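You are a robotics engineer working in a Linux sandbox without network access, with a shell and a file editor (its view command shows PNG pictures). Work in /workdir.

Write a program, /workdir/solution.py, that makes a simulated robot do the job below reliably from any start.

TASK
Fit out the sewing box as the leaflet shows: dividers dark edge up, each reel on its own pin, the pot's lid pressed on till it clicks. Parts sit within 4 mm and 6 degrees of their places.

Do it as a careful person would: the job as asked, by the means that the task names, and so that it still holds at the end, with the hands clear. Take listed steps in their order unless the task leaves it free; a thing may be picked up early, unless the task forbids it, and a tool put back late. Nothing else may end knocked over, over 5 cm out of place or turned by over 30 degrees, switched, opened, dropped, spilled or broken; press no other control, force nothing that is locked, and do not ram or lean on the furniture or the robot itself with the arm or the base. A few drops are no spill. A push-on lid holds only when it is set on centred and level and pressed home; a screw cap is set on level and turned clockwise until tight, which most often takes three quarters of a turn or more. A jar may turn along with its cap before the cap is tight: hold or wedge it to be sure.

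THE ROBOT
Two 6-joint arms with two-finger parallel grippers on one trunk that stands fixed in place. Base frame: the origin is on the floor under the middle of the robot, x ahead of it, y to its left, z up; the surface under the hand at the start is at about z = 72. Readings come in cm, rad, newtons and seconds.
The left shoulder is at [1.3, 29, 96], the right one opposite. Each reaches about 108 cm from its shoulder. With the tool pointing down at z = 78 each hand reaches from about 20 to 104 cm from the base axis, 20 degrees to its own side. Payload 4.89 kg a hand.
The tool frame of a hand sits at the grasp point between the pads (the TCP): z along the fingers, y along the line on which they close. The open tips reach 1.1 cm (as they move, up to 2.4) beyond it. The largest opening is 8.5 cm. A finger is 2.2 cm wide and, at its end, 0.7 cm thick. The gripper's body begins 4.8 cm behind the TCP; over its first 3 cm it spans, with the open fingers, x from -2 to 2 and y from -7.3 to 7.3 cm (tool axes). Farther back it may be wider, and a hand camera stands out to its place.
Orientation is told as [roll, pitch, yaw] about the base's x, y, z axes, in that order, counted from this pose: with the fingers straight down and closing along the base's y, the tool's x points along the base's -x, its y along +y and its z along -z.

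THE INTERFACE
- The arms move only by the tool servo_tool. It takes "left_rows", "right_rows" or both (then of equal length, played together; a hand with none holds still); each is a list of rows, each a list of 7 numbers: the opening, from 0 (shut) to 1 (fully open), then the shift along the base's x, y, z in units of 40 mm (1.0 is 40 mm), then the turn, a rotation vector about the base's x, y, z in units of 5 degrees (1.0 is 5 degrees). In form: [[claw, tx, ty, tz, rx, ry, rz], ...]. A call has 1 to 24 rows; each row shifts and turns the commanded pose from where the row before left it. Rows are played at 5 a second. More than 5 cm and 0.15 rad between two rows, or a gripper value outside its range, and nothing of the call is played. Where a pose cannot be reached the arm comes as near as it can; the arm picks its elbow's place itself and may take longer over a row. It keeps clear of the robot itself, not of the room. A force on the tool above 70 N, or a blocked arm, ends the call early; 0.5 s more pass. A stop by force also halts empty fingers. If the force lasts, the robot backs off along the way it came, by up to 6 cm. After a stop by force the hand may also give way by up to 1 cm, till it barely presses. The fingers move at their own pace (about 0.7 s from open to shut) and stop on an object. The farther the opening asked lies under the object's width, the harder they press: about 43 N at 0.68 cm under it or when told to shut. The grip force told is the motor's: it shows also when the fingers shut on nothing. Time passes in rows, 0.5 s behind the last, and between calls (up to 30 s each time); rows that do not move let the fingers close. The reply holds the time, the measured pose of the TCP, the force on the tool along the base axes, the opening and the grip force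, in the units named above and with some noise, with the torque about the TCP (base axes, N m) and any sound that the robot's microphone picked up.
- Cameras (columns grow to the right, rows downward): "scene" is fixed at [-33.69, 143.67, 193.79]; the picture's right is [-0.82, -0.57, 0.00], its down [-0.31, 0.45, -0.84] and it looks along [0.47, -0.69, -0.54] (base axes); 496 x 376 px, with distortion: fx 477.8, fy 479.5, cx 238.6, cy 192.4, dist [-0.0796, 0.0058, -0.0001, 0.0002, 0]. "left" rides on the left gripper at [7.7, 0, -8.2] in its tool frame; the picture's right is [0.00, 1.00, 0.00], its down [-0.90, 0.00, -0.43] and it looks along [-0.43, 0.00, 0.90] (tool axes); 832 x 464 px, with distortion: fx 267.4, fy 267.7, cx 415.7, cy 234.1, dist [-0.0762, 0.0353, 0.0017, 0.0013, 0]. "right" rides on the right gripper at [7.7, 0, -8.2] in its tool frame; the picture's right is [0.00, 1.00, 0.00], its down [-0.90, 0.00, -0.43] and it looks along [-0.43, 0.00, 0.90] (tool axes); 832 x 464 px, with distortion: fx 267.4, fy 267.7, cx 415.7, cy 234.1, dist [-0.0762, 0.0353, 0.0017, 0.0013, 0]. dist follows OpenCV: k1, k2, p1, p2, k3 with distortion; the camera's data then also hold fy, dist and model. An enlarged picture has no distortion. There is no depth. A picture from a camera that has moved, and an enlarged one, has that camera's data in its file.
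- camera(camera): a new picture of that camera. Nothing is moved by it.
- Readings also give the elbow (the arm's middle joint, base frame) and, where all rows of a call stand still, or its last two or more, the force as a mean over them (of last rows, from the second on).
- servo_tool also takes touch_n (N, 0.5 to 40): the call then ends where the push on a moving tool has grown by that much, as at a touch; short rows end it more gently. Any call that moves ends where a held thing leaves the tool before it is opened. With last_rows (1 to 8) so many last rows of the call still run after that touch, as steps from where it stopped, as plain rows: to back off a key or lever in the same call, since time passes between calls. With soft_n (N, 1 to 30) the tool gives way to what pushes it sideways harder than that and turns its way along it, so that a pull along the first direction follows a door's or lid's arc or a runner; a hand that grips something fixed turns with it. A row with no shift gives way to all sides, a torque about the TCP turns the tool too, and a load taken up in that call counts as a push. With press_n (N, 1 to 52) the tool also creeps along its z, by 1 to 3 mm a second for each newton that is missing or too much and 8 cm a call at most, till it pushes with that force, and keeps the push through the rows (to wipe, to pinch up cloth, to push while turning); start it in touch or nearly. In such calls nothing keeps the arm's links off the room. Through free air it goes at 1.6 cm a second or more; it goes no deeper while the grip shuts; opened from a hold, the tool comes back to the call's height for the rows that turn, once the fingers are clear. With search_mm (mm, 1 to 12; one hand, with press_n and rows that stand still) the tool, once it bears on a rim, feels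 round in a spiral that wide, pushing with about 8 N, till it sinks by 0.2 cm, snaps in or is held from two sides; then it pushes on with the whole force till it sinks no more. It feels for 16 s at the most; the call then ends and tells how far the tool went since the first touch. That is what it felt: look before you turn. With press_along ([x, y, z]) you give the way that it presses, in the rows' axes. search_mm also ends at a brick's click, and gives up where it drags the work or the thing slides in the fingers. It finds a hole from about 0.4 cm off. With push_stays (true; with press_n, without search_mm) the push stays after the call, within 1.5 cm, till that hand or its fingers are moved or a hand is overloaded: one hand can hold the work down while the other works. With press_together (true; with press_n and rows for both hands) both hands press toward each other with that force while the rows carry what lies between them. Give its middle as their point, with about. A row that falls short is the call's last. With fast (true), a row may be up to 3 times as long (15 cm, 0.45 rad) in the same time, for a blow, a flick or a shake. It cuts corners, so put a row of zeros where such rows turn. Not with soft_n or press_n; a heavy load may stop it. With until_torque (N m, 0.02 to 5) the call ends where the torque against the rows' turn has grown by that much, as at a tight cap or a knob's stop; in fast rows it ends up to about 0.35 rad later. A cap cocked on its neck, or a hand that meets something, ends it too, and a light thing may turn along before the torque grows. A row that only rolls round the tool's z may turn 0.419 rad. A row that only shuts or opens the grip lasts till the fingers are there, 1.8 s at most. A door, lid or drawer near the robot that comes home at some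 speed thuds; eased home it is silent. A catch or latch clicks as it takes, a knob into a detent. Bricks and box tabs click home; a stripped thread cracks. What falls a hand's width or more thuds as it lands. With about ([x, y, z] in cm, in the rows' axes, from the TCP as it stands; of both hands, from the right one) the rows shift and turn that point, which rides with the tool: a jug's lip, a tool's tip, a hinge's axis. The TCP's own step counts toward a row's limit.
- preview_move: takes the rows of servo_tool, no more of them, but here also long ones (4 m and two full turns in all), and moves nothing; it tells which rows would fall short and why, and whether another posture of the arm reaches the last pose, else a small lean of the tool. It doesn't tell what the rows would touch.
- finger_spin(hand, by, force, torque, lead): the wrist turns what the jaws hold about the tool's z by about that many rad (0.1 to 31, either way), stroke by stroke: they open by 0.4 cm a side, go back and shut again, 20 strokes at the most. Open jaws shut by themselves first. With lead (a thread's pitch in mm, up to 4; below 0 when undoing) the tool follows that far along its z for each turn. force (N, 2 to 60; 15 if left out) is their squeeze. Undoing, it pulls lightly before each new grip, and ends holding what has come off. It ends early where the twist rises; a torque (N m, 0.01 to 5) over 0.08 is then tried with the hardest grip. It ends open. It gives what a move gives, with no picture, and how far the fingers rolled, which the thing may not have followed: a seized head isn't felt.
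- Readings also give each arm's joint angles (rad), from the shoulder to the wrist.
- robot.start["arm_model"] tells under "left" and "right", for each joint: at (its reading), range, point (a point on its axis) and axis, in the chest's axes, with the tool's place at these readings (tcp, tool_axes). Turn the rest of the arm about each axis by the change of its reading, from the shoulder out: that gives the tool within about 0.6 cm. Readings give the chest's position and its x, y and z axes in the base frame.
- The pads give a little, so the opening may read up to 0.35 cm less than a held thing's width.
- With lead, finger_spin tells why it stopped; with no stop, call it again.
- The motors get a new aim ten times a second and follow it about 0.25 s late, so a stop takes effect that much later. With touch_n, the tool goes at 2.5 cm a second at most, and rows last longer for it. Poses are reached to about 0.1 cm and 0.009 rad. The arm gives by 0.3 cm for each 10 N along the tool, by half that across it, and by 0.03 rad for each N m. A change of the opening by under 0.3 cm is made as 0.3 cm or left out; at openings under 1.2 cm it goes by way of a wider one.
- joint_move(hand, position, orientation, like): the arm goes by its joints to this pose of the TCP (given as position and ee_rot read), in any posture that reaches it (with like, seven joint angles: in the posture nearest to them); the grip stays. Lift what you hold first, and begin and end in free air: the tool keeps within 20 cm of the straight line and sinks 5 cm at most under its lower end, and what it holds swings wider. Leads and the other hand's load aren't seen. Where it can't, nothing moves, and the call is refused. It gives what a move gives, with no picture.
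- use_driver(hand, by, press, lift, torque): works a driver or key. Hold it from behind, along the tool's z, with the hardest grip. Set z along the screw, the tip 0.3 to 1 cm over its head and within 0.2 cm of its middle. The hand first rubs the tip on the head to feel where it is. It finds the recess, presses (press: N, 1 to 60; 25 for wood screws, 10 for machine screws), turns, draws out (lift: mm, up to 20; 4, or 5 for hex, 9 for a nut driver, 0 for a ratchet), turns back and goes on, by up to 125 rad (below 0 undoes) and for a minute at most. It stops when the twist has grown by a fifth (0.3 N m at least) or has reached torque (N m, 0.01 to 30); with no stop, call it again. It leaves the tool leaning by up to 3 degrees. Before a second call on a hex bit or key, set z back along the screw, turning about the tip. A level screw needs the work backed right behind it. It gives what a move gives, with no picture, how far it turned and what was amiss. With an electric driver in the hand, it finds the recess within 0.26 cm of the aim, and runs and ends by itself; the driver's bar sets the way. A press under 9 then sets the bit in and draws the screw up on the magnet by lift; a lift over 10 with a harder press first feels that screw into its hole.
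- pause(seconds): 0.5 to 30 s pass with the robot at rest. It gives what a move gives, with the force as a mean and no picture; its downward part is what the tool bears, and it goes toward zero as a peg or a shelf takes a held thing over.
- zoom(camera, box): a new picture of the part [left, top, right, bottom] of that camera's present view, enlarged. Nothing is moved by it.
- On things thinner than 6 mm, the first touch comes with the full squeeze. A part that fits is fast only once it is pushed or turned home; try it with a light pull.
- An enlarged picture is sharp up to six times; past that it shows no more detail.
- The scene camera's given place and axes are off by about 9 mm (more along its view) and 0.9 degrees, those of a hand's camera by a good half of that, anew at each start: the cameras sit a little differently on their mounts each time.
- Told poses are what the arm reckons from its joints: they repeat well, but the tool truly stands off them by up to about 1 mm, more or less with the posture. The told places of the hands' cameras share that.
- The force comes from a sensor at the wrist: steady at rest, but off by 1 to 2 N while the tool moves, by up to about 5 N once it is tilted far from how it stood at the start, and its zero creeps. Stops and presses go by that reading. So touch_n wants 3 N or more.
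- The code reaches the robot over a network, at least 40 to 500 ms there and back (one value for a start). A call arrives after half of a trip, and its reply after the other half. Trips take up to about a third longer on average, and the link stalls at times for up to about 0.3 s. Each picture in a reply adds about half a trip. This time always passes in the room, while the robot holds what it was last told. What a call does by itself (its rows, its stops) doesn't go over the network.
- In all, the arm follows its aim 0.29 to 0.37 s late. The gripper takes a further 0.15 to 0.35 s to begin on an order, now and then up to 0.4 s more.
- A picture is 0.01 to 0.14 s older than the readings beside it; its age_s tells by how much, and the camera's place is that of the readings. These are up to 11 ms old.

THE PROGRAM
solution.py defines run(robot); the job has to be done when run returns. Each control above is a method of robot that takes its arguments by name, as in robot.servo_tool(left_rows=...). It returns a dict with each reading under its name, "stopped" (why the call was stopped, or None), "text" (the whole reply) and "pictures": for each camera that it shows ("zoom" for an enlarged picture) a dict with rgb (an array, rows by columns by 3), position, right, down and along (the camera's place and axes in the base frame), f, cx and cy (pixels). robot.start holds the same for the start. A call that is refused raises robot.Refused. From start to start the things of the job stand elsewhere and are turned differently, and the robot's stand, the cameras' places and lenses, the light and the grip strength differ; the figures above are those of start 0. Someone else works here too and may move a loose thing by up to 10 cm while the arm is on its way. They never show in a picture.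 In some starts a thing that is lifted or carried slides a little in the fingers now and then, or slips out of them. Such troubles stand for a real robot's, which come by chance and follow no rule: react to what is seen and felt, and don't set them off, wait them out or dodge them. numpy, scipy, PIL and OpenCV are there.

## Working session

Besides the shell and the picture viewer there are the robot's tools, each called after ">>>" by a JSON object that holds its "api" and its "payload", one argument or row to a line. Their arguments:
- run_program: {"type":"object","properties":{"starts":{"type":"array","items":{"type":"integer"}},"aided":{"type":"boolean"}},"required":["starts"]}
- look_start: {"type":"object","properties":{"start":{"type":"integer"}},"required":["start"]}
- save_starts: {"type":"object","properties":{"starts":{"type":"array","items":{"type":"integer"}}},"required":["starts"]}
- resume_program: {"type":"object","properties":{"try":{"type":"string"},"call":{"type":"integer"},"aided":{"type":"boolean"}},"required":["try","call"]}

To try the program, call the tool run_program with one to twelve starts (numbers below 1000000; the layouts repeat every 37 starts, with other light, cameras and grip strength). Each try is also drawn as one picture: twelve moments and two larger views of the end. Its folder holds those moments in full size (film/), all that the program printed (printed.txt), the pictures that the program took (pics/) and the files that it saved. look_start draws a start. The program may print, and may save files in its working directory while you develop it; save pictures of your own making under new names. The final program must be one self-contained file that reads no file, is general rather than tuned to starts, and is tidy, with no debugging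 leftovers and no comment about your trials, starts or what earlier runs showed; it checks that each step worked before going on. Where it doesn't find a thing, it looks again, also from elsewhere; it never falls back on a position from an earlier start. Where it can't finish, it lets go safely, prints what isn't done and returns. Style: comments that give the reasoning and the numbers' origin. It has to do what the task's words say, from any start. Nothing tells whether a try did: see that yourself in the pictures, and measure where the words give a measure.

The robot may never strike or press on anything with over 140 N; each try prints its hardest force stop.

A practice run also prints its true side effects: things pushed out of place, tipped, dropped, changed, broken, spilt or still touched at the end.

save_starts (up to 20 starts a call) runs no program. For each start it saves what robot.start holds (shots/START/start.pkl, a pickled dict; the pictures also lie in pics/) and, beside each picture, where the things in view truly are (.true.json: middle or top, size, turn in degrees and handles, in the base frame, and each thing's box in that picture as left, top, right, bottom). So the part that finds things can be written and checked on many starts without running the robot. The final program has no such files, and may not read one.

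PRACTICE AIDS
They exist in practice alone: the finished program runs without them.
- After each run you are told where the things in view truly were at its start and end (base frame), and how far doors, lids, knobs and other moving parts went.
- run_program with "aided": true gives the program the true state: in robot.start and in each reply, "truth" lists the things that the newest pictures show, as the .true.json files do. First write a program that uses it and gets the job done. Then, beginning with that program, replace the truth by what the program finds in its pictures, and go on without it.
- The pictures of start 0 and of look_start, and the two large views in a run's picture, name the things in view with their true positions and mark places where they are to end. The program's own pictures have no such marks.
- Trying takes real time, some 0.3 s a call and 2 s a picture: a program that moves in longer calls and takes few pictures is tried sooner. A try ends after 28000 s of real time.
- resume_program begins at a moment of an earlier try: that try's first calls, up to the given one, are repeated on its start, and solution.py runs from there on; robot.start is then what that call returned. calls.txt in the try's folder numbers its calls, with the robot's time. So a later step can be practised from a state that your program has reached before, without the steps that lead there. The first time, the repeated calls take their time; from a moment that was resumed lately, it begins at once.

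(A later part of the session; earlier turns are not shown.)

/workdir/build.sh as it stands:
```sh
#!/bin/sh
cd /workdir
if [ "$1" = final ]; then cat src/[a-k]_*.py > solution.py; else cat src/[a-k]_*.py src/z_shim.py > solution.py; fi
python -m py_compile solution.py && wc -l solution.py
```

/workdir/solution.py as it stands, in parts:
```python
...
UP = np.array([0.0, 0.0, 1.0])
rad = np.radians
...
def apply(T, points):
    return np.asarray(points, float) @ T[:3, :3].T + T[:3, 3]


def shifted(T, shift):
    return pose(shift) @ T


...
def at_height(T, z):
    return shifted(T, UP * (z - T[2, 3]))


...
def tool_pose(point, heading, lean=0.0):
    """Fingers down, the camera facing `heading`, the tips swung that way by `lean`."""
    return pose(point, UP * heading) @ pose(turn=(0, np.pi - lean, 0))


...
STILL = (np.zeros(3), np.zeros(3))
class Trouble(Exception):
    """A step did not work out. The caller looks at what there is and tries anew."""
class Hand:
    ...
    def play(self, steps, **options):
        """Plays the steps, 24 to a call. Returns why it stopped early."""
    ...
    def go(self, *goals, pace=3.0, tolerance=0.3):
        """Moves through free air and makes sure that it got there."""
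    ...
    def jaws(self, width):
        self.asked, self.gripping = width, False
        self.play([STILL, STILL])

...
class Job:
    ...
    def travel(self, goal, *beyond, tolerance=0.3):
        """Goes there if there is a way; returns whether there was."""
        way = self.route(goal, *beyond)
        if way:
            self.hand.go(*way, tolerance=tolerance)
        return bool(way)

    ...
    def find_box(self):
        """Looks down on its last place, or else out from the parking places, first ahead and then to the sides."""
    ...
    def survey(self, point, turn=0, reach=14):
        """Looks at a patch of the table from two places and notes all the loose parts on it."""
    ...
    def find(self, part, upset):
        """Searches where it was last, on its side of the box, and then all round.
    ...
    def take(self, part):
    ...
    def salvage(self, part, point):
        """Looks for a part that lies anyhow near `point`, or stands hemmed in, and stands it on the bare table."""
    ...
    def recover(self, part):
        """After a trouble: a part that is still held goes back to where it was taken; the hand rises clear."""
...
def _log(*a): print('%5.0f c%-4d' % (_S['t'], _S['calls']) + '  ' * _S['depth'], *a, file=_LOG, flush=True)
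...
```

>>> {"api": "run_program", "payload": {
  "starts": [40,41,42,43,44,45,46,47]
}}

```text
start 40: the program ran to its end; ended at 821 s after 391 calls; force stops 0; side effects: none; picture: runs/024_start40/film.png
truly, at the start (base frame, cm): sewing box middle [55.0, -48.1, 74.7], turned -134.0 degrees; long divider middle [74.5, -27.9, 73.9], turned -136.0 degrees; short divider middle [71.4, -24.7, 73.9], turned -136.0 degrees; long divider middle [80.5, -34.3, 73.9], turned -136.0 degrees; short divider middle [77.5, -31.1, 73.9], turned -136.0 degrees; red cotton reel middle [39.2, -75.3, 74.7], turned -135.0 degrees; orange cotton reel middle [43.0, -62.4, 74.7], turned -135.0 degrees; yellow cotton reel middle [35.1, -79.4, 74.7], turned -135.0 degrees; green cotton reel middle [47.6, -67.0, 74.7], turned -135.0 degrees; blue cotton reel middle [38.9, -66.5, 74.7], turned -135.0 degrees; purple cotton reel middle [43.5, -71.1, 74.7], turned -135.0 degrees; pincushion block middle [36.8, -58.8, 75.3], turned -135.0 degrees; button pot middle [30.5, -65.1, 74.6], turned -135.0 degrees; brass thimble middle [25.5, -69.8, 73.6], turned -135.0 degrees; button pot lid middle [32.2, -72.8, 73.1], turned -135.0 degrees; notions tray middle [36.4, -68.2, 72.8], turned -135.0 degrees
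truly, at the end (base frame, cm): sewing box middle [55.1, -47.7, 74.7], turned -135.0 degrees; long divider middle [53.2, -45.8, 74.4], turned -135.0 degrees; short divider middle [52.6, -50.2, 74.4], turned 135.0 degrees; long divider middle [57.0, -49.6, 74.4], turned -135.0 degrees; short divider middle [57.5, -45.2, 74.4], turned 135.0 degrees; red cotton reel middle [63.9, -46.6, 75.2], turned -135.0 degrees; orange cotton reel middle [59.0, -51.6, 75.2], turned -135.0 degrees; yellow cotton reel middle [54.1, -56.5, 75.2], turned -135.0 degrees; green cotton reel middle [60.1, -42.8, 75.2], turned -135.0 degrees; blue cotton reel middle [55.2, -47.8, 75.2], turned -135.0 degrees; purple cotton reel middle [50.2, -52.8, 75.2], turned -135.0 degrees; pincushion block middle [56.1, -39.0, 75.8], turned -135.0 degrees; button pot middle [51.3, -44.0, 75.1], turned -133.0 degrees; brass thimble middle [46.3, -48.9, 76.5], turned -135.0 degrees; button pot lid middle [51.3, -44.0, 76.9], turned -135.0 degrees; notions tray middle [36.4, -68.2, 72.8], turned -135.0 degrees
The sewing box is fitted out.

start 41: the program ran to its end; ended at 834 s after 396 calls; force stops 0; side effects: none; picture: runs/024_start41/film.png
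truly, at the start (base frame, cm): sewing box middle [50.6, -44.2, 74.7], turned -135.0 degrees; long divider middle [69.4, -26.2, 73.9], turned -136.0 degrees; short divider middle [66.3, -23.0, 73.9], turned -136.0 degrees; long divider middle [75.5, -32.5, 73.9], turned -136.0 degrees; short divider middle [72.4, -29.3, 73.9], turned -136.0 degrees; red cotton reel middle [35.7, -71.8, 74.7], turned -135.0 degrees; orange cotton reel middle [39.5, -58.8, 74.7], turned -135.0 degrees; yellow cotton reel middle [31.6, -75.9, 74.7], turned -135.0 degrees; green cotton reel middle [44.1, -63.4, 74.7], turned -135.0 degrees; blue cotton reel middle [35.4, -62.9, 74.7], turned -135.0 degrees; purple cotton reel middle [40.0, -67.5, 74.7], turned -135.0 degrees; pincushion block middle [33.3, -55.2, 75.3], turned -135.0 degrees; button pot middle [26.9, -61.6, 74.6], turned -135.0 degrees; brass thimble middle [22.0, -66.3, 73.6], turned -135.0 degrees; button pot lid middle [28.7, -69.3, 73.1], turned -135.0 degrees; notions tray middle [32.9, -64.7, 72.8], turned -135.0 degrees
truly, at the end (base frame, cm): sewing box middle [50.6, -44.0, 74.7], turned -135.0 degrees; long divider middle [48.7, -42.1, 74.4], turned -135.0 degrees; short divider middle [48.1, -46.6, 74.4], turned 135.0 degrees; long divider middle [52.5, -46.0, 74.4], turned -135.0 degrees; short divider middle [53.1, -41.5, 74.4], turned 135.0 degrees; red cotton reel middle [59.4, -43.0, 75.2], turned -135.0 degrees; orange cotton reel middle [54.4, -47.9, 75.2], turned -135.0 degrees; yellow cotton reel middle [49.4, -52.8, 75.2], turned -135.0 degrees; green cotton reel middle [55.7, -39.1, 75.2], turned -135.0 degrees; blue cotton reel middle [50.6, -44.1, 75.2], turned -135.0 degrees; purple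 cotton reel middle [45.7, -49.0, 75.2], turned -135.0 degrees; pincushion block middle [51.8, -35.3, 75.8], turned -135.0 degrees; button pot middle [46.9, -40.2, 75.1], turned -129.0 degrees; brass thimble middle [41.8, -45.2, 76.5], turned -135.0 degrees; button pot lid middle [46.9, -40.2, 76.9], turned -135.0 degrees; sewing box leaflet middle [70.5, -64.8, 85.3], turned -136.0 degrees
The sewing box is fitted out.

start 42: the program ran to its end; ended at 792 s after 426 calls; force stops 0; side effects: none; picture: runs/024_start42/film.png
truly, at the start (base frame, cm): sewing box middle [72.4, 0.3, 74.7], turned -92.0 degrees; long divider middle [71.8, 26.5, 73.9], turned -90.0 degrees; short divider middle [67.4, 26.5, 73.9], turned -90.0 degrees; long divider middle [80.6, 26.5, 73.9], turned -90.0 degrees; short divider middle [76.2, 26.5, 73.9], turned -90.0 degrees; red cotton reel middle [81.0, -30.5, 74.7], turned -90.0 degrees; orange cotton reel middle [74.5, -18.7, 74.7], turned -90.0 degrees; yellow cotton reel middle [81.0, -36.3, 74.7], turned -90.0 degrees; green cotton reel middle [81.0, -18.7, 74.7], turned -90.0 degrees; blue cotton reel middle [74.5, -24.5, 74.7], turned -90.0 degrees; purple cotton reel middle [81.0, -24.5, 74.7], turned -90.0 degrees; pincushion block middle [67.6, -20.5, 75.3], turned -90.0 degrees; button pot middle [67.6, -29.5, 74.6], turned -90.0 degrees; brass thimble middle [67.4, -36.3, 73.6], turned -90.0 degrees; button pot lid middle [74.3, -33.7, 73.1], turned -90.0 degrees; notions tray middle [74.0, -27.5, 72.8], turned -90.0 degrees
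truly, at the end (base frame, cm): sewing box middle [72.2, 0.5, 74.7], turned -92.0 degrees; long divider middle [69.5, 0.6, 74.4], turned -92.0 degrees; short divider middle [72.2, 4.0, 74.4], turned -2.0 degrees; long divider middle [74.9, 0.4, 74.4], turned -92.0 degrees; short divider middle [72.0, -3.0, 74.4], turned -2.0 degrees; red cotton reel middle [77.8, 7.4, 75.2], turned -90.0 degrees; orange cotton reel middle [77.7, 0.4, 75.2], turned -90.0 degrees; yellow cotton reel middle [77.4, -6.7, 75.2], turned -90.0 degrees; green cotton reel middle [72.5, 7.5, 75.2], turned -90.0 degrees; blue cotton reel middle [72.3, 0.5, 75.2], turned -89.0 degrees; purple cotton reel middle [72.0, -6.5, 75.2], turned -90.0 degrees; pincushion block middle [67.1, 7.6, 75.8], turned -92.0 degrees; button pot middle [66.8, 0.7, 75.1], turned -92.0 degrees; brass thimble middle [66.6, -6.3, 76.5], turned -89.0 degrees; button pot lid middle [66.8, 0.7, 76.9], turned -84.0 degrees; muddy handkerchief middle [24.7, -73.2, 76.1], its own corners [[36.7, -65.2, 76.1], [17.4, -61.2, 76.1], [13.3, -80.7, 76.1], [32.6, -84.7, 76.1]], 100% lying open
The sewing box is fitted out.

start 43: the program ran to its end; ended at 689 s after 402 calls; force stops 0; side effects: none; picture: runs/024_start43/film.png
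truly, at the start (base frame, cm): sewing box middle [41.3, 56.0, 74.7], turned -49.0 degrees; long divider middle [21.4, 73.0, 73.9], turned -45.0 degrees; short divider middle [18.3, 69.9, 73.9], turned -45.0 degrees; long divider middle [27.6, 79.3, 73.9], turned -45.0 degrees; short divider middle [24.5, 76.2, 73.9], turned -45.0 degrees; red cotton reel middle [68.2, 39.2, 74.7], turned -45.0 degrees; orange cotton reel middle [55.3, 43.0, 74.7], turned -45.0 degrees; yellow cotton reel middle [72.3, 35.1, 74.7], turned -45.0 degrees; green cotton reel middle [59.9, 47.6, 74.7], turned -45.0 degrees; blue cotton reel middle [59.4, 38.9, 74.7], turned -45.0 degrees; purple cotton reel middle [64.0, 43.5, 74.7], turned -45.0 degrees; pincushion block middle [51.7, 36.8, 75.3], turned -45.0 degrees; button pot middle [58.1, 30.5, 74.6], turned -45.0 degrees; brass thimble middle [62.7, 25.5, 73.6], turned -45.0 degrees; button pot lid middle [65.8, 32.2, 73.1], turned -45.0 degrees; sewing box leaflet middle [62.2, 74.5, 85.3], turned -39.0 degrees
truly, at the end (base frame, cm): sewing box middle [41.3, 56.0, 74.7], turned -49.0 degrees; long divider middle [39.2, 54.3, 74.4], turned -49.0 degrees; short divider middle [38.9, 58.7, 74.4], turned 41.0 degrees; long divider middle [43.3, 57.8, 74.4], turned -49.0 degrees; short divider middle [43.6, 53.4, 74.4], turned 41.0 degrees; red cotton reel middle [40.8, 64.9, 75.2], turned -47.0 degrees; orange cotton reel middle [45.4, 59.6, 75.2], turned -45.0 degrees; yellow cotton reel middle [50.0, 54.4, 75.2], turned -45.0 degrees; green cotton reel middle [36.7, 61.3, 75.2], turned -44.0 degrees; blue cotton reel middle [41.3, 56.1, 75.2], turned -45.0 degrees; purple cotton reel middle [45.9, 50.8, 75.2], turned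 -45.0 degrees; pincushion block middle [32.6, 57.8, 75.8], turned -49.0 degrees; button pot middle [37.2, 52.5, 75.1], turned -44.0 degrees; brass thimble middle [41.8, 47.1, 76.5], turned -45.0 degrees; button pot lid middle [37.2, 52.5, 76.9], turned -45.0 degrees; muddy handkerchief middle [58.7, -30.7, 76.1], its own corners [[61.5, -16.6, 76.1], [45.0, -27.5, 76.1], [55.8, -44.1, 76.1], [72.3, -33.3, 76.1]], 100% lying open
red reel: it is no longer where it was
The sewing box is fitted out.

start 44: the program ran to its end; ended at 701 s after 379 calls; force stops 0; side effects: none; picture: runs/024_start44/film.png
truly, at the start (base frame, cm): sewing box middle [44.2, 50.6, 74.7], turned -45.0 degrees; long divider middle [25.0, 69.5, 73.9], turned -45.0 degrees; short divider middle [21.8, 66.4, 73.9], turned -45.0 degrees; long divider middle [31.2, 75.7, 73.9], turned -45.0 degrees; short divider middle [28.1, 72.6, 73.9], turned -45.0 degrees; red cotton reel middle [71.8, 35.7, 74.7], turned -45.0 degrees; orange cotton reel middle [58.8, 39.5, 74.7], turned -45.0 degrees; yellow cotton reel middle [75.9, 31.6, 74.7], turned -45.0 degrees; green cotton reel middle [63.4, 44.1, 74.7], turned -45.0 degrees; blue cotton reel middle [62.9, 35.4, 74.7], turned -45.0 degrees; purple cotton reel middle [67.5, 40.0, 74.7], turned -45.0 degrees; pincushion block middle [55.2, 33.3, 75.3], turned -45.0 degrees; button pot middle [61.6, 26.9, 74.6], turned -45.0 degrees; brass thimble middle [66.3, 22.0, 73.6], turned -45.0 degrees; button pot lid middle [69.3, 28.7, 73.1], turned -45.0 degrees; divider tray middle [26.5, 71.1, 72.8], turned -45.0 degrees
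truly, at the end (base frame, cm): sewing box middle [44.0, 50.7, 74.7], turned -45.0 degrees; long divider middle [42.0, 48.7, 74.4], turned -45.0 degrees; short divider middle [41.4, 53.1, 74.4], turned -135.0 degrees; long divider middle [45.9, 52.5, 74.4], turned -45.0 degrees; short divider middle [46.4, 48.2, 74.4], turned -135.0 degrees; red cotton reel middle [42.9, 59.5, 75.2], turned -45.0 degrees; orange cotton reel middle [47.8, 54.5, 75.2], turned -45.0 degrees; yellow cotton reel middle [52.8, 49.6, 75.2], turned -45.0 degrees; green cotton reel middle [39.1, 55.7, 75.2], turned -45.0 degrees; blue cotton reel middle [44.0, 50.7, 75.2], turned -45.0 degrees; purple cotton reel middle [48.9, 45.7, 75.2], turned -45.0 degrees; pincushion block middle [35.2, 51.8, 75.8], turned -45.0 degrees; button pot middle [40.3, 46.9, 75.1], turned -48.0 degrees; brass thimble middle [45.1, 41.9, 76.5], turned -45.0 degrees; button pot lid middle [40.3, 46.9, 76.9], turned -45.0 degrees; muddy handkerchief middle [62.2, -34.3, 76.1], its own corners [[65.0, -20.2, 76.1], [48.5, -31.0, 76.1], [59.3, -47.6, 76.1], [75.8, -36.8, 76.1]], 100% lying open
The sewing box is fitted out.

start 45: the program ran to its end; ended at 872 s after 484 calls; force stops 0; side effects: none; picture: runs/024_start45/film.png
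truly, at the start (base frame, cm): sewing box middle [82.0, -0.5, 74.7], turned -90.0 degrees; long divider middle [81.8, 26.5, 73.9], turned -90.0 degrees; short divider middle [77.4, 26.5, 73.9], turned -90.0 degrees; long divider middle [90.6, 26.5, 73.9], turned -90.0 degrees; short divider middle [86.2, 26.5, 73.9], turned -90.0 degrees; red cotton reel middle [91.0, -30.5, 74.7], turned -90.0 degrees; orange cotton reel middle [84.5, -18.7, 74.7], turned -90.0 degrees; yellow cotton reel middle [91.0, -36.3, 74.7], turned -90.0 degrees; green cotton reel middle [91.0, -18.7, 74.7], turned -90.0 degrees; blue cotton reel middle [84.5, -24.5, 74.7], turned -90.0 degrees; purple cotton reel middle [91.0, -24.5, 74.7], turned -90.0 degrees; pincushion block middle [77.6, -20.5, 75.3], turned -90.0 degrees; button pot middle [77.6, -29.5, 74.6], turned -90.0 degrees; brass thimble middle [77.4, -36.3, 73.6], turned -90.0 degrees; button pot lid middle [84.3, -33.7, 73.1], turned -90.0 degrees; notions tray middle [84.0, -27.5, 72.8], turned -90.0 degrees
truly, at the end (base frame, cm): sewing box middle [81.9, -0.3, 74.7], turned -90.0 degrees; long divider middle [79.2, -0.3, 74.4], turned -90.0 degrees; short divider middle [81.8, 3.2, 74.4], turned 0.0 degrees; long divider middle [84.5, -0.3, 74.4], turned -90.0 degrees; short divider middle [81.9, -3.8, 74.4], turned -180.0 degrees; red cotton reel middle [87.3, 6.7, 75.2], turned -90.0 degrees; orange cotton reel middle [87.3, -0.2, 75.2], turned -90.0 degrees; yellow cotton reel middle [87.3, -7.3, 75.2], turned -90.0 degrees; green cotton reel middle [81.8, 6.7, 75.2], turned -90.0 degrees; blue cotton reel middle [81.9, -0.3, 75.2], turned -90.0 degrees; purple cotton reel middle [81.9, -7.3, 75.2], turned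 -90.0 degrees; pincushion block middle [76.5, 6.6, 75.8], turned -90.0 degrees; button pot middle [76.6, -0.2, 75.1], turned -110.0 degrees; brass thimble middle [76.4, -7.3, 76.5], turned -90.0 degrees; button pot lid middle [76.6, -0.2, 76.9], turned -85.0 degrees; muddy handkerchief middle [34.8, -73.2, 76.1], its own corners [[46.7, -65.2, 76.1], [27.4, -61.2, 76.1], [23.3, -80.6, 76.1], [42.6, -84.6, 76.1]], 100% lying open
pincushion: it slipped out of the fingers
button pot: it slipped out of the fingers
The sewing box is fitted out.

start 46: the program ran to its end; ended at 825 s after 437 calls; force stops 0; side effects: none; picture: runs/024_start46/film.png
truly, at the start (base frame, cm): sewing box middle [67.6, -9.5, 74.7], turned -90.0 degrees; long divider middle [66.8, 16.5, 73.9], turned -90.0 degrees; short divider middle [62.4, 16.5, 73.9], turned -90.0 degrees; long divider middle [75.6, 16.5, 73.9], turned -90.0 degrees; short divider middle [71.2, 16.5, 73.9], turned -90.0 degrees; red cotton reel middle [76.0, -40.5, 74.7], turned -90.0 degrees; orange cotton reel middle [69.5, -28.7, 74.7], turned -90.0 degrees; yellow cotton reel middle [76.0, -46.3, 74.7], turned -90.0 degrees; green cotton reel middle [76.0, -28.7, 74.7], turned -90.0 degrees; blue cotton reel middle [69.5, -34.5, 74.7], turned -90.0 degrees; purple cotton reel middle [76.0, -34.5, 74.7], turned -90.0 degrees; pincushion block middle [62.6, -30.5, 75.3], turned -90.0 degrees; button pot middle [62.6, -39.5, 74.6], turned -90.0 degrees; brass thimble middle [62.4, -46.3, 73.6], turned -90.0 degrees; button pot lid middle [69.3, -43.7, 73.1], turned -90.0 degrees; divider tray middle [69.0, 16.5, 72.8], turned -90.0 degrees
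truly, at the end (base frame, cm): sewing box middle [67.5, -9.2, 74.7], turned -90.0 degrees; long divider middle [70.2, -9.2, 74.4], turned -91.0 degrees; short divider middle [67.4, -5.7, 74.4], turned 0.0 degrees; long divider middle [64.8, -9.2, 74.4], turned -90.0 degrees; short divider middle [67.4, -12.7, 74.4], turned 0.0 degrees; red cotton reel middle [73.0, -2.3, 75.2], turned -90.0 degrees; orange cotton reel middle [73.0, -9.2, 75.2], turned -90.0 degrees; yellow cotton reel middle [72.9, -16.2, 75.2], turned -90.0 degrees; green cotton reel middle [67.6, -2.2, 75.2], turned -119.0 degrees; blue cotton reel middle [67.5, -9.2, 75.2], turned -90.0 degrees; purple cotton reel middle [67.5, -16.2, 75.2], turned -90.0 degrees; pincushion block middle [62.2, -2.2, 75.8], turned -91.0 degrees; button pot middle [62.2, -9.1, 75.1], turned -89.0 degrees; brass thimble middle [62.1, -16.1, 76.5], turned -90.0 degrees; button pot lid middle [62.2, -9.1, 76.9], turned -90.0 degrees; notions tray middle [69.0, -37.5, 72.8], turned -90.0 degrees
green reel: it is no longer where it was
pincushion: it has been moved
The sewing box is fitted out.

start 47: the program ran to its end; ended at 737 s after 423 calls; force stops 0; side effects: none; picture: runs/024_start47/film.png
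truly, at the start (base frame, cm): sewing box middle [77.0, -0.5, 74.7], turned -90.0 degrees; long divider middle [76.8, 26.5, 73.9], turned -90.0 degrees; short divider middle [72.4, 26.5, 73.9], turned -90.0 degrees; long divider middle [85.6, 26.5, 73.9], turned -90.0 degrees; short divider middle [81.2, 26.5, 73.9], turned -90.0 degrees; red cotton reel middle [86.0, -30.5, 74.7], turned -90.0 degrees; orange cotton reel middle [79.5, -18.7, 74.7], turned -90.0 degrees; yellow cotton reel middle [86.0, -36.3, 74.7], turned -90.0 degrees; green cotton reel middle [86.0, -18.7, 74.7], turned -90.0 degrees; blue cotton reel middle [79.5, -24.5, 74.7], turned -90.0 degrees; purple cotton reel middle [86.0, -24.5, 74.7], turned -90.0 degrees; pincushion block middle [72.6, -20.5, 75.3], turned -90.0 degrees; button pot middle [72.6, -29.5, 74.6], turned -90.0 degrees; brass thimble middle [72.4, -36.3, 73.6], turned -90.0 degrees; button pot lid middle [79.3, -33.7, 73.1], turned -90.0 degrees; notions tray middle [79.0, -27.5, 72.8], turned -90.0 degrees
truly, at the end (base frame, cm): sewing box middle [76.9, -0.3, 74.7], turned -90.0 degrees; long divider middle [74.2, -0.3, 74.4], turned -90.0 degrees; short divider middle [76.9, 3.2, 74.4], turned 0.0 degrees; long divider middle [79.6, -0.3, 74.4], turned -90.0 degrees; short divider middle [76.9, -3.8, 74.4], turned -180.0 degrees; red cotton reel middle [82.3, 6.7, 75.2], turned -90.0 degrees; orange cotton reel middle [82.3, -0.3, 75.2], turned -90.0 degrees; yellow cotton reel middle [82.4, -7.3, 75.2], turned -90.0 degrees; green cotton reel middle [76.9, 6.7, 75.2], turned -90.0 degrees; blue cotton reel middle [76.9, -0.3, 75.2], turned -90.0 degrees; purple cotton reel middle [76.9, -7.3, 75.2], turned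 -90.0 degrees; pincushion block middle [71.4, 6.7, 75.8], turned -90.0 degrees; button pot middle [71.4, -0.2, 75.1], turned -88.0 degrees; brass thimble middle [71.5, -7.3, 76.5], turned -91.0 degrees; button pot lid middle [71.4, -0.2, 76.9], turned -89.0 degrees; muddy handkerchief middle [29.8, -73.2, 76.1], its own corners [[41.7, -65.2, 76.1], [22.4, -61.2, 76.1], [18.3, -80.6, 76.1], [37.6, -84.6, 76.1]], 100% lying open
The sewing box is fitted out.
```

```bash
cd /workdir && ls src && cat > exp_tumble.py <<'E'

def _work(self):
    """dev: set parts down in odd attitudes, then record the search's pictures"""
    self.find_box(); rng = np.random.default_rng(int(abs(self.hands[0].lens['f'] * 1000)))
    part = self.part = self.parts[K]
    for n in range(N):
        try:
            self.find(part, n > 0); self.take(part); hand = self.hand
            src = self.source[:3, 3]
            hand.go(at_height(hand.T, hand.table + 16))
            for _ in range(30):
                p = apply(self.box, (rng.uniform(17, 33), rng.uniform(-7, -3), 0)) if n % 2 == 0 else apply(self.box, (rng.uniform(-5, 25), rng.uniform(-20, -15), 0))
                g = tool_pose((*p[:2], hand.table + (13.5 if n % 2 == 0 else 9)), self.forward + rng.uniform(-1.5, 1.5), rad(rng.uniform(40, 60)))
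                if self.travel(at_height(g, hand.table + 16), g): break
            hand.go(g); self.held = None; hand.jaws(part.kind.width + 1.5); hand.play([STILL] * 5); hand.go(shifted(hand.T, UP * 5))
            part.last = p; _log('! TUMBLED')
        except Trouble as e:
            print(e); self.recover(part)
            if 'sight' in str(e): return
    with suppress(Trouble): self.find(part, True)
Job.work = _work
_find = Job.find
def _find1(self, part, upset):
    if not upset: return _find(self, part, upset)
    self.survey(part.last, 0, 15); self.salvage(part, part.last)
    if part.pose is None: raise Trouble('not in sight')
Job.find = _find1
E
./build.sh && cat exp_tumble.py >> solution.py && echo "K, N = 10, 4" >> solution.py
```

```text
a_geo.py
b_shapes.py
c_models.py
d_view.py
e_find.py
f_hand.py
g_job.py
proto.py
proto_hand.py
study.py
z_shim.py
1835 solution.py
```

>>> {"api": "run_program", "payload": {
  "starts": [3,5,7,9],
  "aided": true
}}

```text
start 3: the program ran to its end; ended at 194 s after 79 calls; force stops 0; side effects: none; picture: runs/025_start3/film.png
truly, at the start (base frame, cm): sewing box middle [55.0, -48.1, 74.7], turned -134.0 degrees; long divider middle [74.5, -27.9, 73.9], turned -136.0 degrees; short divider middle [71.4, -24.7, 73.9], turned -136.0 degrees; long divider middle [80.5, -34.3, 73.9], turned -136.0 degrees; short divider middle [77.5, -31.1, 73.9], turned -136.0 degrees; red cotton reel middle [39.2, -75.3, 74.7], turned -135.0 degrees; orange cotton reel middle [43.0, -62.4, 74.7], turned -135.0 degrees; yellow cotton reel middle [35.1, -79.4, 74.7], turned -135.0 degrees; green cotton reel middle [47.6, -67.0, 74.7], turned -135.0 degrees; blue cotton reel middle [38.9, -66.5,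 74.7], turned -135.0 degrees; purple cotton reel middle [43.5, -71.1, 74.7], turned -135.0 degrees; pincushion block middle [36.8, -58.8, 75.3], turned -135.0 degrees; button pot middle [30.5, -65.1, 74.6], turned -135.0 degrees; brass thimble middle [25.5, -69.8, 73.6], turned -135.0 degrees; button pot lid middle [32.2, -72.8, 73.1], turned -135.0 degrees; notions tray middle [36.4, -68.2, 72.8], turned -135.0 degrees
truly, at the end (base frame, cm): sewing box middle [55.0, -48.1, 74.7], turned -134.0 degrees; long divider middle [74.5, -27.9, 73.9], turned -136.0 degrees; short divider middle [71.4, -24.7, 73.9], turned -136.0 degrees; long divider middle [80.5, -34.3, 73.9], turned -136.0 degrees; short divider middle [77.5, -31.1, 73.9], turned -136.0 degrees; red cotton reel middle [39.2, -75.3, 74.7], turned -135.0 degrees; orange cotton reel middle [43.0, -62.4, 74.7], turned -135.0 degrees; yellow cotton reel middle [35.1, -79.4, 74.7], turned -135.0 degrees; green cotton reel middle [47.6, -67.0, 74.7], turned -135.0 degrees; blue cotton reel middle [38.9, -66.5, 74.7], turned -135.0 degrees; purple cotton reel middle [43.5, -71.1, 74.7], turned -135.0 degrees; pincushion block middle [29.9, -65.5, 79.0], turned -54.0 degrees; button pot middle [30.1, -64.9, 74.6], turned -129.0 degrees; brass thimble middle [25.5, -69.8, 73.6], turned -135.0 degrees; button pot lid middle [32.2, -72.8, 73.1], turned -135.0 degrees; notions tray middle [36.4, -68.2, 72.8], turned -135.0 degrees
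not in sight
Not fitted: back long divider, front long divider, left short divider, right short divider, red reel, orange reel, yellow reel, green reel, blue reel, purple reel, pincushion, button pot, thimble, lid.

start 5: the program ran to its end; ended at 217 s after 85 calls; force stops 0; side effects: none; picture: runs/025_start5/film.png
truly, at the start (base frame, cm): sewing box middle [72.4, 0.3, 74.7], turned -92.0 degrees; long divider middle [71.8, 26.5, 73.9], turned -90.0 degrees; short divider middle [67.4, 26.5, 73.9], turned -90.0 degrees; long divider middle [80.6, 26.5, 73.9], turned -90.0 degrees; short divider middle [76.2, 26.5, 73.9], turned -90.0 degrees; red cotton reel middle [81.0, -30.5, 74.7], turned -90.0 degrees; orange cotton reel middle [74.5, -18.7, 74.7], turned -90.0 degrees; yellow cotton reel middle [81.0, -36.3, 74.7], turned -90.0 degrees; green cotton reel middle [81.0, -18.7, 74.7], turned -90.0 degrees; blue cotton reel middle [74.5, -24.5, 74.7], turned -90.0 degrees; purple cotton reel middle [81.0, -24.5, 74.7], turned -90.0 degrees; pincushion block middle [67.6, -20.5, 75.3], turned -90.0 degrees; button pot middle [67.6, -29.5, 74.6], turned -90.0 degrees; brass thimble middle [67.4, -36.3, 73.6], turned -90.0 degrees; button pot lid middle [74.3, -33.7, 73.1], turned -90.0 degrees; divider tray middle [74.0, 26.5, 72.8], turned -90.0 degrees
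truly, at the end (base frame, cm): sewing box middle [72.4, 0.3, 74.7], turned -92.0 degrees; long divider middle [71.8, 26.5, 73.9], turned -90.0 degrees; short divider middle [67.4, 26.5, 73.9], turned -90.0 degrees; long divider middle [80.6, 26.5, 73.9], turned -90.0 degrees; short divider middle [76.2, 26.5, 73.9], turned -90.0 degrees; red cotton reel middle [81.0, -30.5, 74.7], turned -90.0 degrees; orange cotton reel middle [74.5, -18.7, 74.7], turned -90.0 degrees; yellow cotton reel middle [81.0, -36.3, 74.7], turned -90.0 degrees; green cotton reel middle [81.0, -18.7, 74.7], turned -90.0 degrees; blue cotton reel middle [74.5, -24.5, 74.7], turned -90.0 degrees; purple cotton reel middle [81.0, -24.5, 74.7], turned -90.0 degrees; pincushion block middle [54.1, -34.4, 74.3], turned -126.0 degrees; button pot middle [67.6, -29.3, 74.6], turned -90.0 degrees; brass thimble middle [67.4, -36.3, 73.6], turned -90.0 degrees; button pot lid middle [74.3, -33.7, 73.1], turned -90.0 degrees; muddy handkerchief middle [24.7, -73.2, 76.1], its own corners [[36.7, -65.2, 76.1], [17.4, -61.2, 76.1], [13.3, -80.7, 76.1], [32.6, -84.7, 76.1]], 100% lying open
not in sight
Not fitted: back long divider, front long divider, left short divider, right short divider, red reel, orange reel, yellow reel, green reel, blue reel, purple reel, pincushion, button pot, thimble, lid.

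start 7: the program ran to its end; ended at 142 s after 60 calls; force stops 0; side effects: none; picture: runs/025_start7/film.png
truly, at the start (base frame, cm): sewing box middle [44.2, 50.6, 74.7], turned -45.0 degrees; long divider middle [25.0, 69.5, 73.9], turned -45.0 degrees; short divider middle [21.8, 66.4, 73.9], turned -45.0 degrees; long divider middle [31.2, 75.7, 73.9], turned -45.0 degrees; short divider middle [28.1, 72.6, 73.9], turned -45.0 degrees; red cotton reel middle [71.8, 35.7, 74.7], turned -45.0 degrees; orange cotton reel middle [58.8, 39.5, 74.7], turned -45.0 degrees; yellow cotton reel middle [75.9, 31.6, 74.7], turned -45.0 degrees; green cotton reel middle [63.4, 44.1, 74.7], turned -45.0 degrees; blue cotton reel middle [62.9, 35.4, 74.7], turned -45.0 degrees; purple cotton reel middle [67.5, 40.0, 74.7], turned -45.0 degrees; pincushion block middle [55.2, 33.3, 75.3], turned -45.0 degrees; button pot middle [61.6, 26.9, 74.6], turned -45.0 degrees; brass thimble middle [66.3, 22.0, 73.6], turned -45.0 degrees; button pot lid middle [69.3, 28.7, 73.1], turned -45.0 degrees; divider tray middle [26.5, 71.1, 72.8], turned -45.0 degrees
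truly, at the end (base frame, cm): sewing box middle [44.2, 50.6, 74.7], turned -45.0 degrees; long divider middle [25.0, 69.5, 73.9], turned -45.0 degrees; short divider middle [21.8, 66.4, 73.9], turned -45.0 degrees; long divider middle [31.2, 75.7, 73.9], turned -45.0 degrees; short divider middle [28.1, 72.6, 73.9], turned -45.0 degrees; red cotton reel middle [71.8, 35.7, 74.7], turned -45.0 degrees; orange cotton reel middle [58.8, 39.5, 74.7], turned -45.0 degrees; yellow cotton reel middle [75.9, 31.6, 74.7], turned -45.0 degrees; green cotton reel middle [63.4, 44.1, 74.7], turned -45.0 degrees; blue cotton reel middle [62.9, 35.4, 74.7], turned -45.0 degrees; purple cotton reel middle [67.5, 40.0, 74.7], turned -45.0 degrees; pincushion block middle [39.8, 28.4, 74.8], turned -86.0 degrees; button pot middle [61.7, 27.0, 74.6], turned -46.0 degrees; brass thimble middle [66.3, 22.0, 73.6], turned -45.0 degrees; button pot lid middle [69.3, 28.7, 73.1], turned -45.0 degrees; muddy handkerchief middle [62.2, -34.3, 76.1], its own corners [[65.0, -20.2, 76.1], [48.5, -31.0, 76.1], [59.3, -47.6, 76.1], [75.8, -36.8, 76.1]], 100% lying open
not in sight
Not fitted: back long divider, front long divider, left short divider, right short divider, red reel, orange reel, yellow reel, green reel, blue reel, purple reel, pincushion, button pot, thimble, lid.

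start 9: the program ran to its end; ended at 1110 s after 456 calls; force stops 2, the hardest at 93 N; side effects: none; picture: runs/025_start9/film.png
truly, at the start (base frame, cm): sewing box middle [67.6, -9.5, 74.7], turned -90.0 degrees; long divider middle [66.8, 16.5, 73.9], turned -90.0 degrees; short divider middle [62.4, 16.5, 73.9], turned -90.0 degrees; long divider middle [75.6, 16.5, 73.9], turned -90.0 degrees; short divider middle [71.2, 16.5, 73.9], turned -90.0 degrees; red cotton reel middle [76.0, -40.5, 74.7], turned -90.0 degrees; orange cotton reel middle [69.5, -28.7, 74.7], turned -90.0 degrees; yellow cotton reel middle [76.0, -46.3, 74.7], turned -90.0 degrees; green cotton reel middle [76.0, -28.7, 74.7], turned -90.0 degrees; blue cotton reel middle [69.5, -34.5, 74.7], turned -90.0 degrees; purple cotton reel middle [76.0, -34.5, 74.7], turned -90.0 degrees; pincushion block middle [62.6, -30.5, 75.3], turned -90.0 degrees; button pot middle [62.6, -39.5, 74.6], turned -90.0 degrees; brass thimble middle [62.4, -46.3, 73.6], turned -90.0 degrees; button pot lid middle [69.3, -43.7, 73.1], turned -90.0 degrees; notions tray middle [69.0, -37.5, 72.8], turned -90.0 degrees
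truly, at the end (base frame, cm): sewing box middle [67.6, -9.5, 74.7], turned -90.0 degrees; long divider middle [66.8, 16.5, 73.9], turned -90.0 degrees; short divider middle [62.4, 16.5, 73.9], turned -90.0 degrees; long divider middle [75.6, 16.5, 73.9], turned -90.0 degrees; short divider middle [71.2, 16.5, 73.9], turned -90.0 degrees; red cotton reel middle [76.0, -40.5, 74.7], turned -90.0 degrees; orange cotton reel middle [69.9, -28.6, 74.7], turned -88.0 degrees; yellow cotton reel middle [76.0, -46.3, 74.7], turned -90.0 degrees; green cotton reel middle [76.0, -28.7, 74.7], turned -90.0 degrees; blue cotton reel middle [69.7, -34.6, 74.7], turned -90.0 degrees; purple cotton reel middle [76.0, -34.5, 74.7], turned -90.0 degrees; pincushion block middle [65.8, -31.7, 74.8], turned -127.0 degrees; button pot middle [63.5, -37.9, 74.6], turned -87.0 degrees; brass thimble middle [62.4, -46.3, 73.6], turned -90.0 degrees; button pot lid middle [69.3, -43.7, 73.1], turned -90.0 degrees; notions tray middle [69.0, -37.5, 72.8], turned -90.0 degrees
the right arm was stopped: stopped in row 1 (right hand): the force on the tool passed its limit at 70 N (the readings are from after the stop); the commanded pose is now the measured one
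it could not be stood up
Not fitted: back long divider, front long divider, left short divider, right short divider, red reel, orange reel, yellow reel, green reel, blue reel, purple reel, pincushion, button pot, thimble, lid.
```

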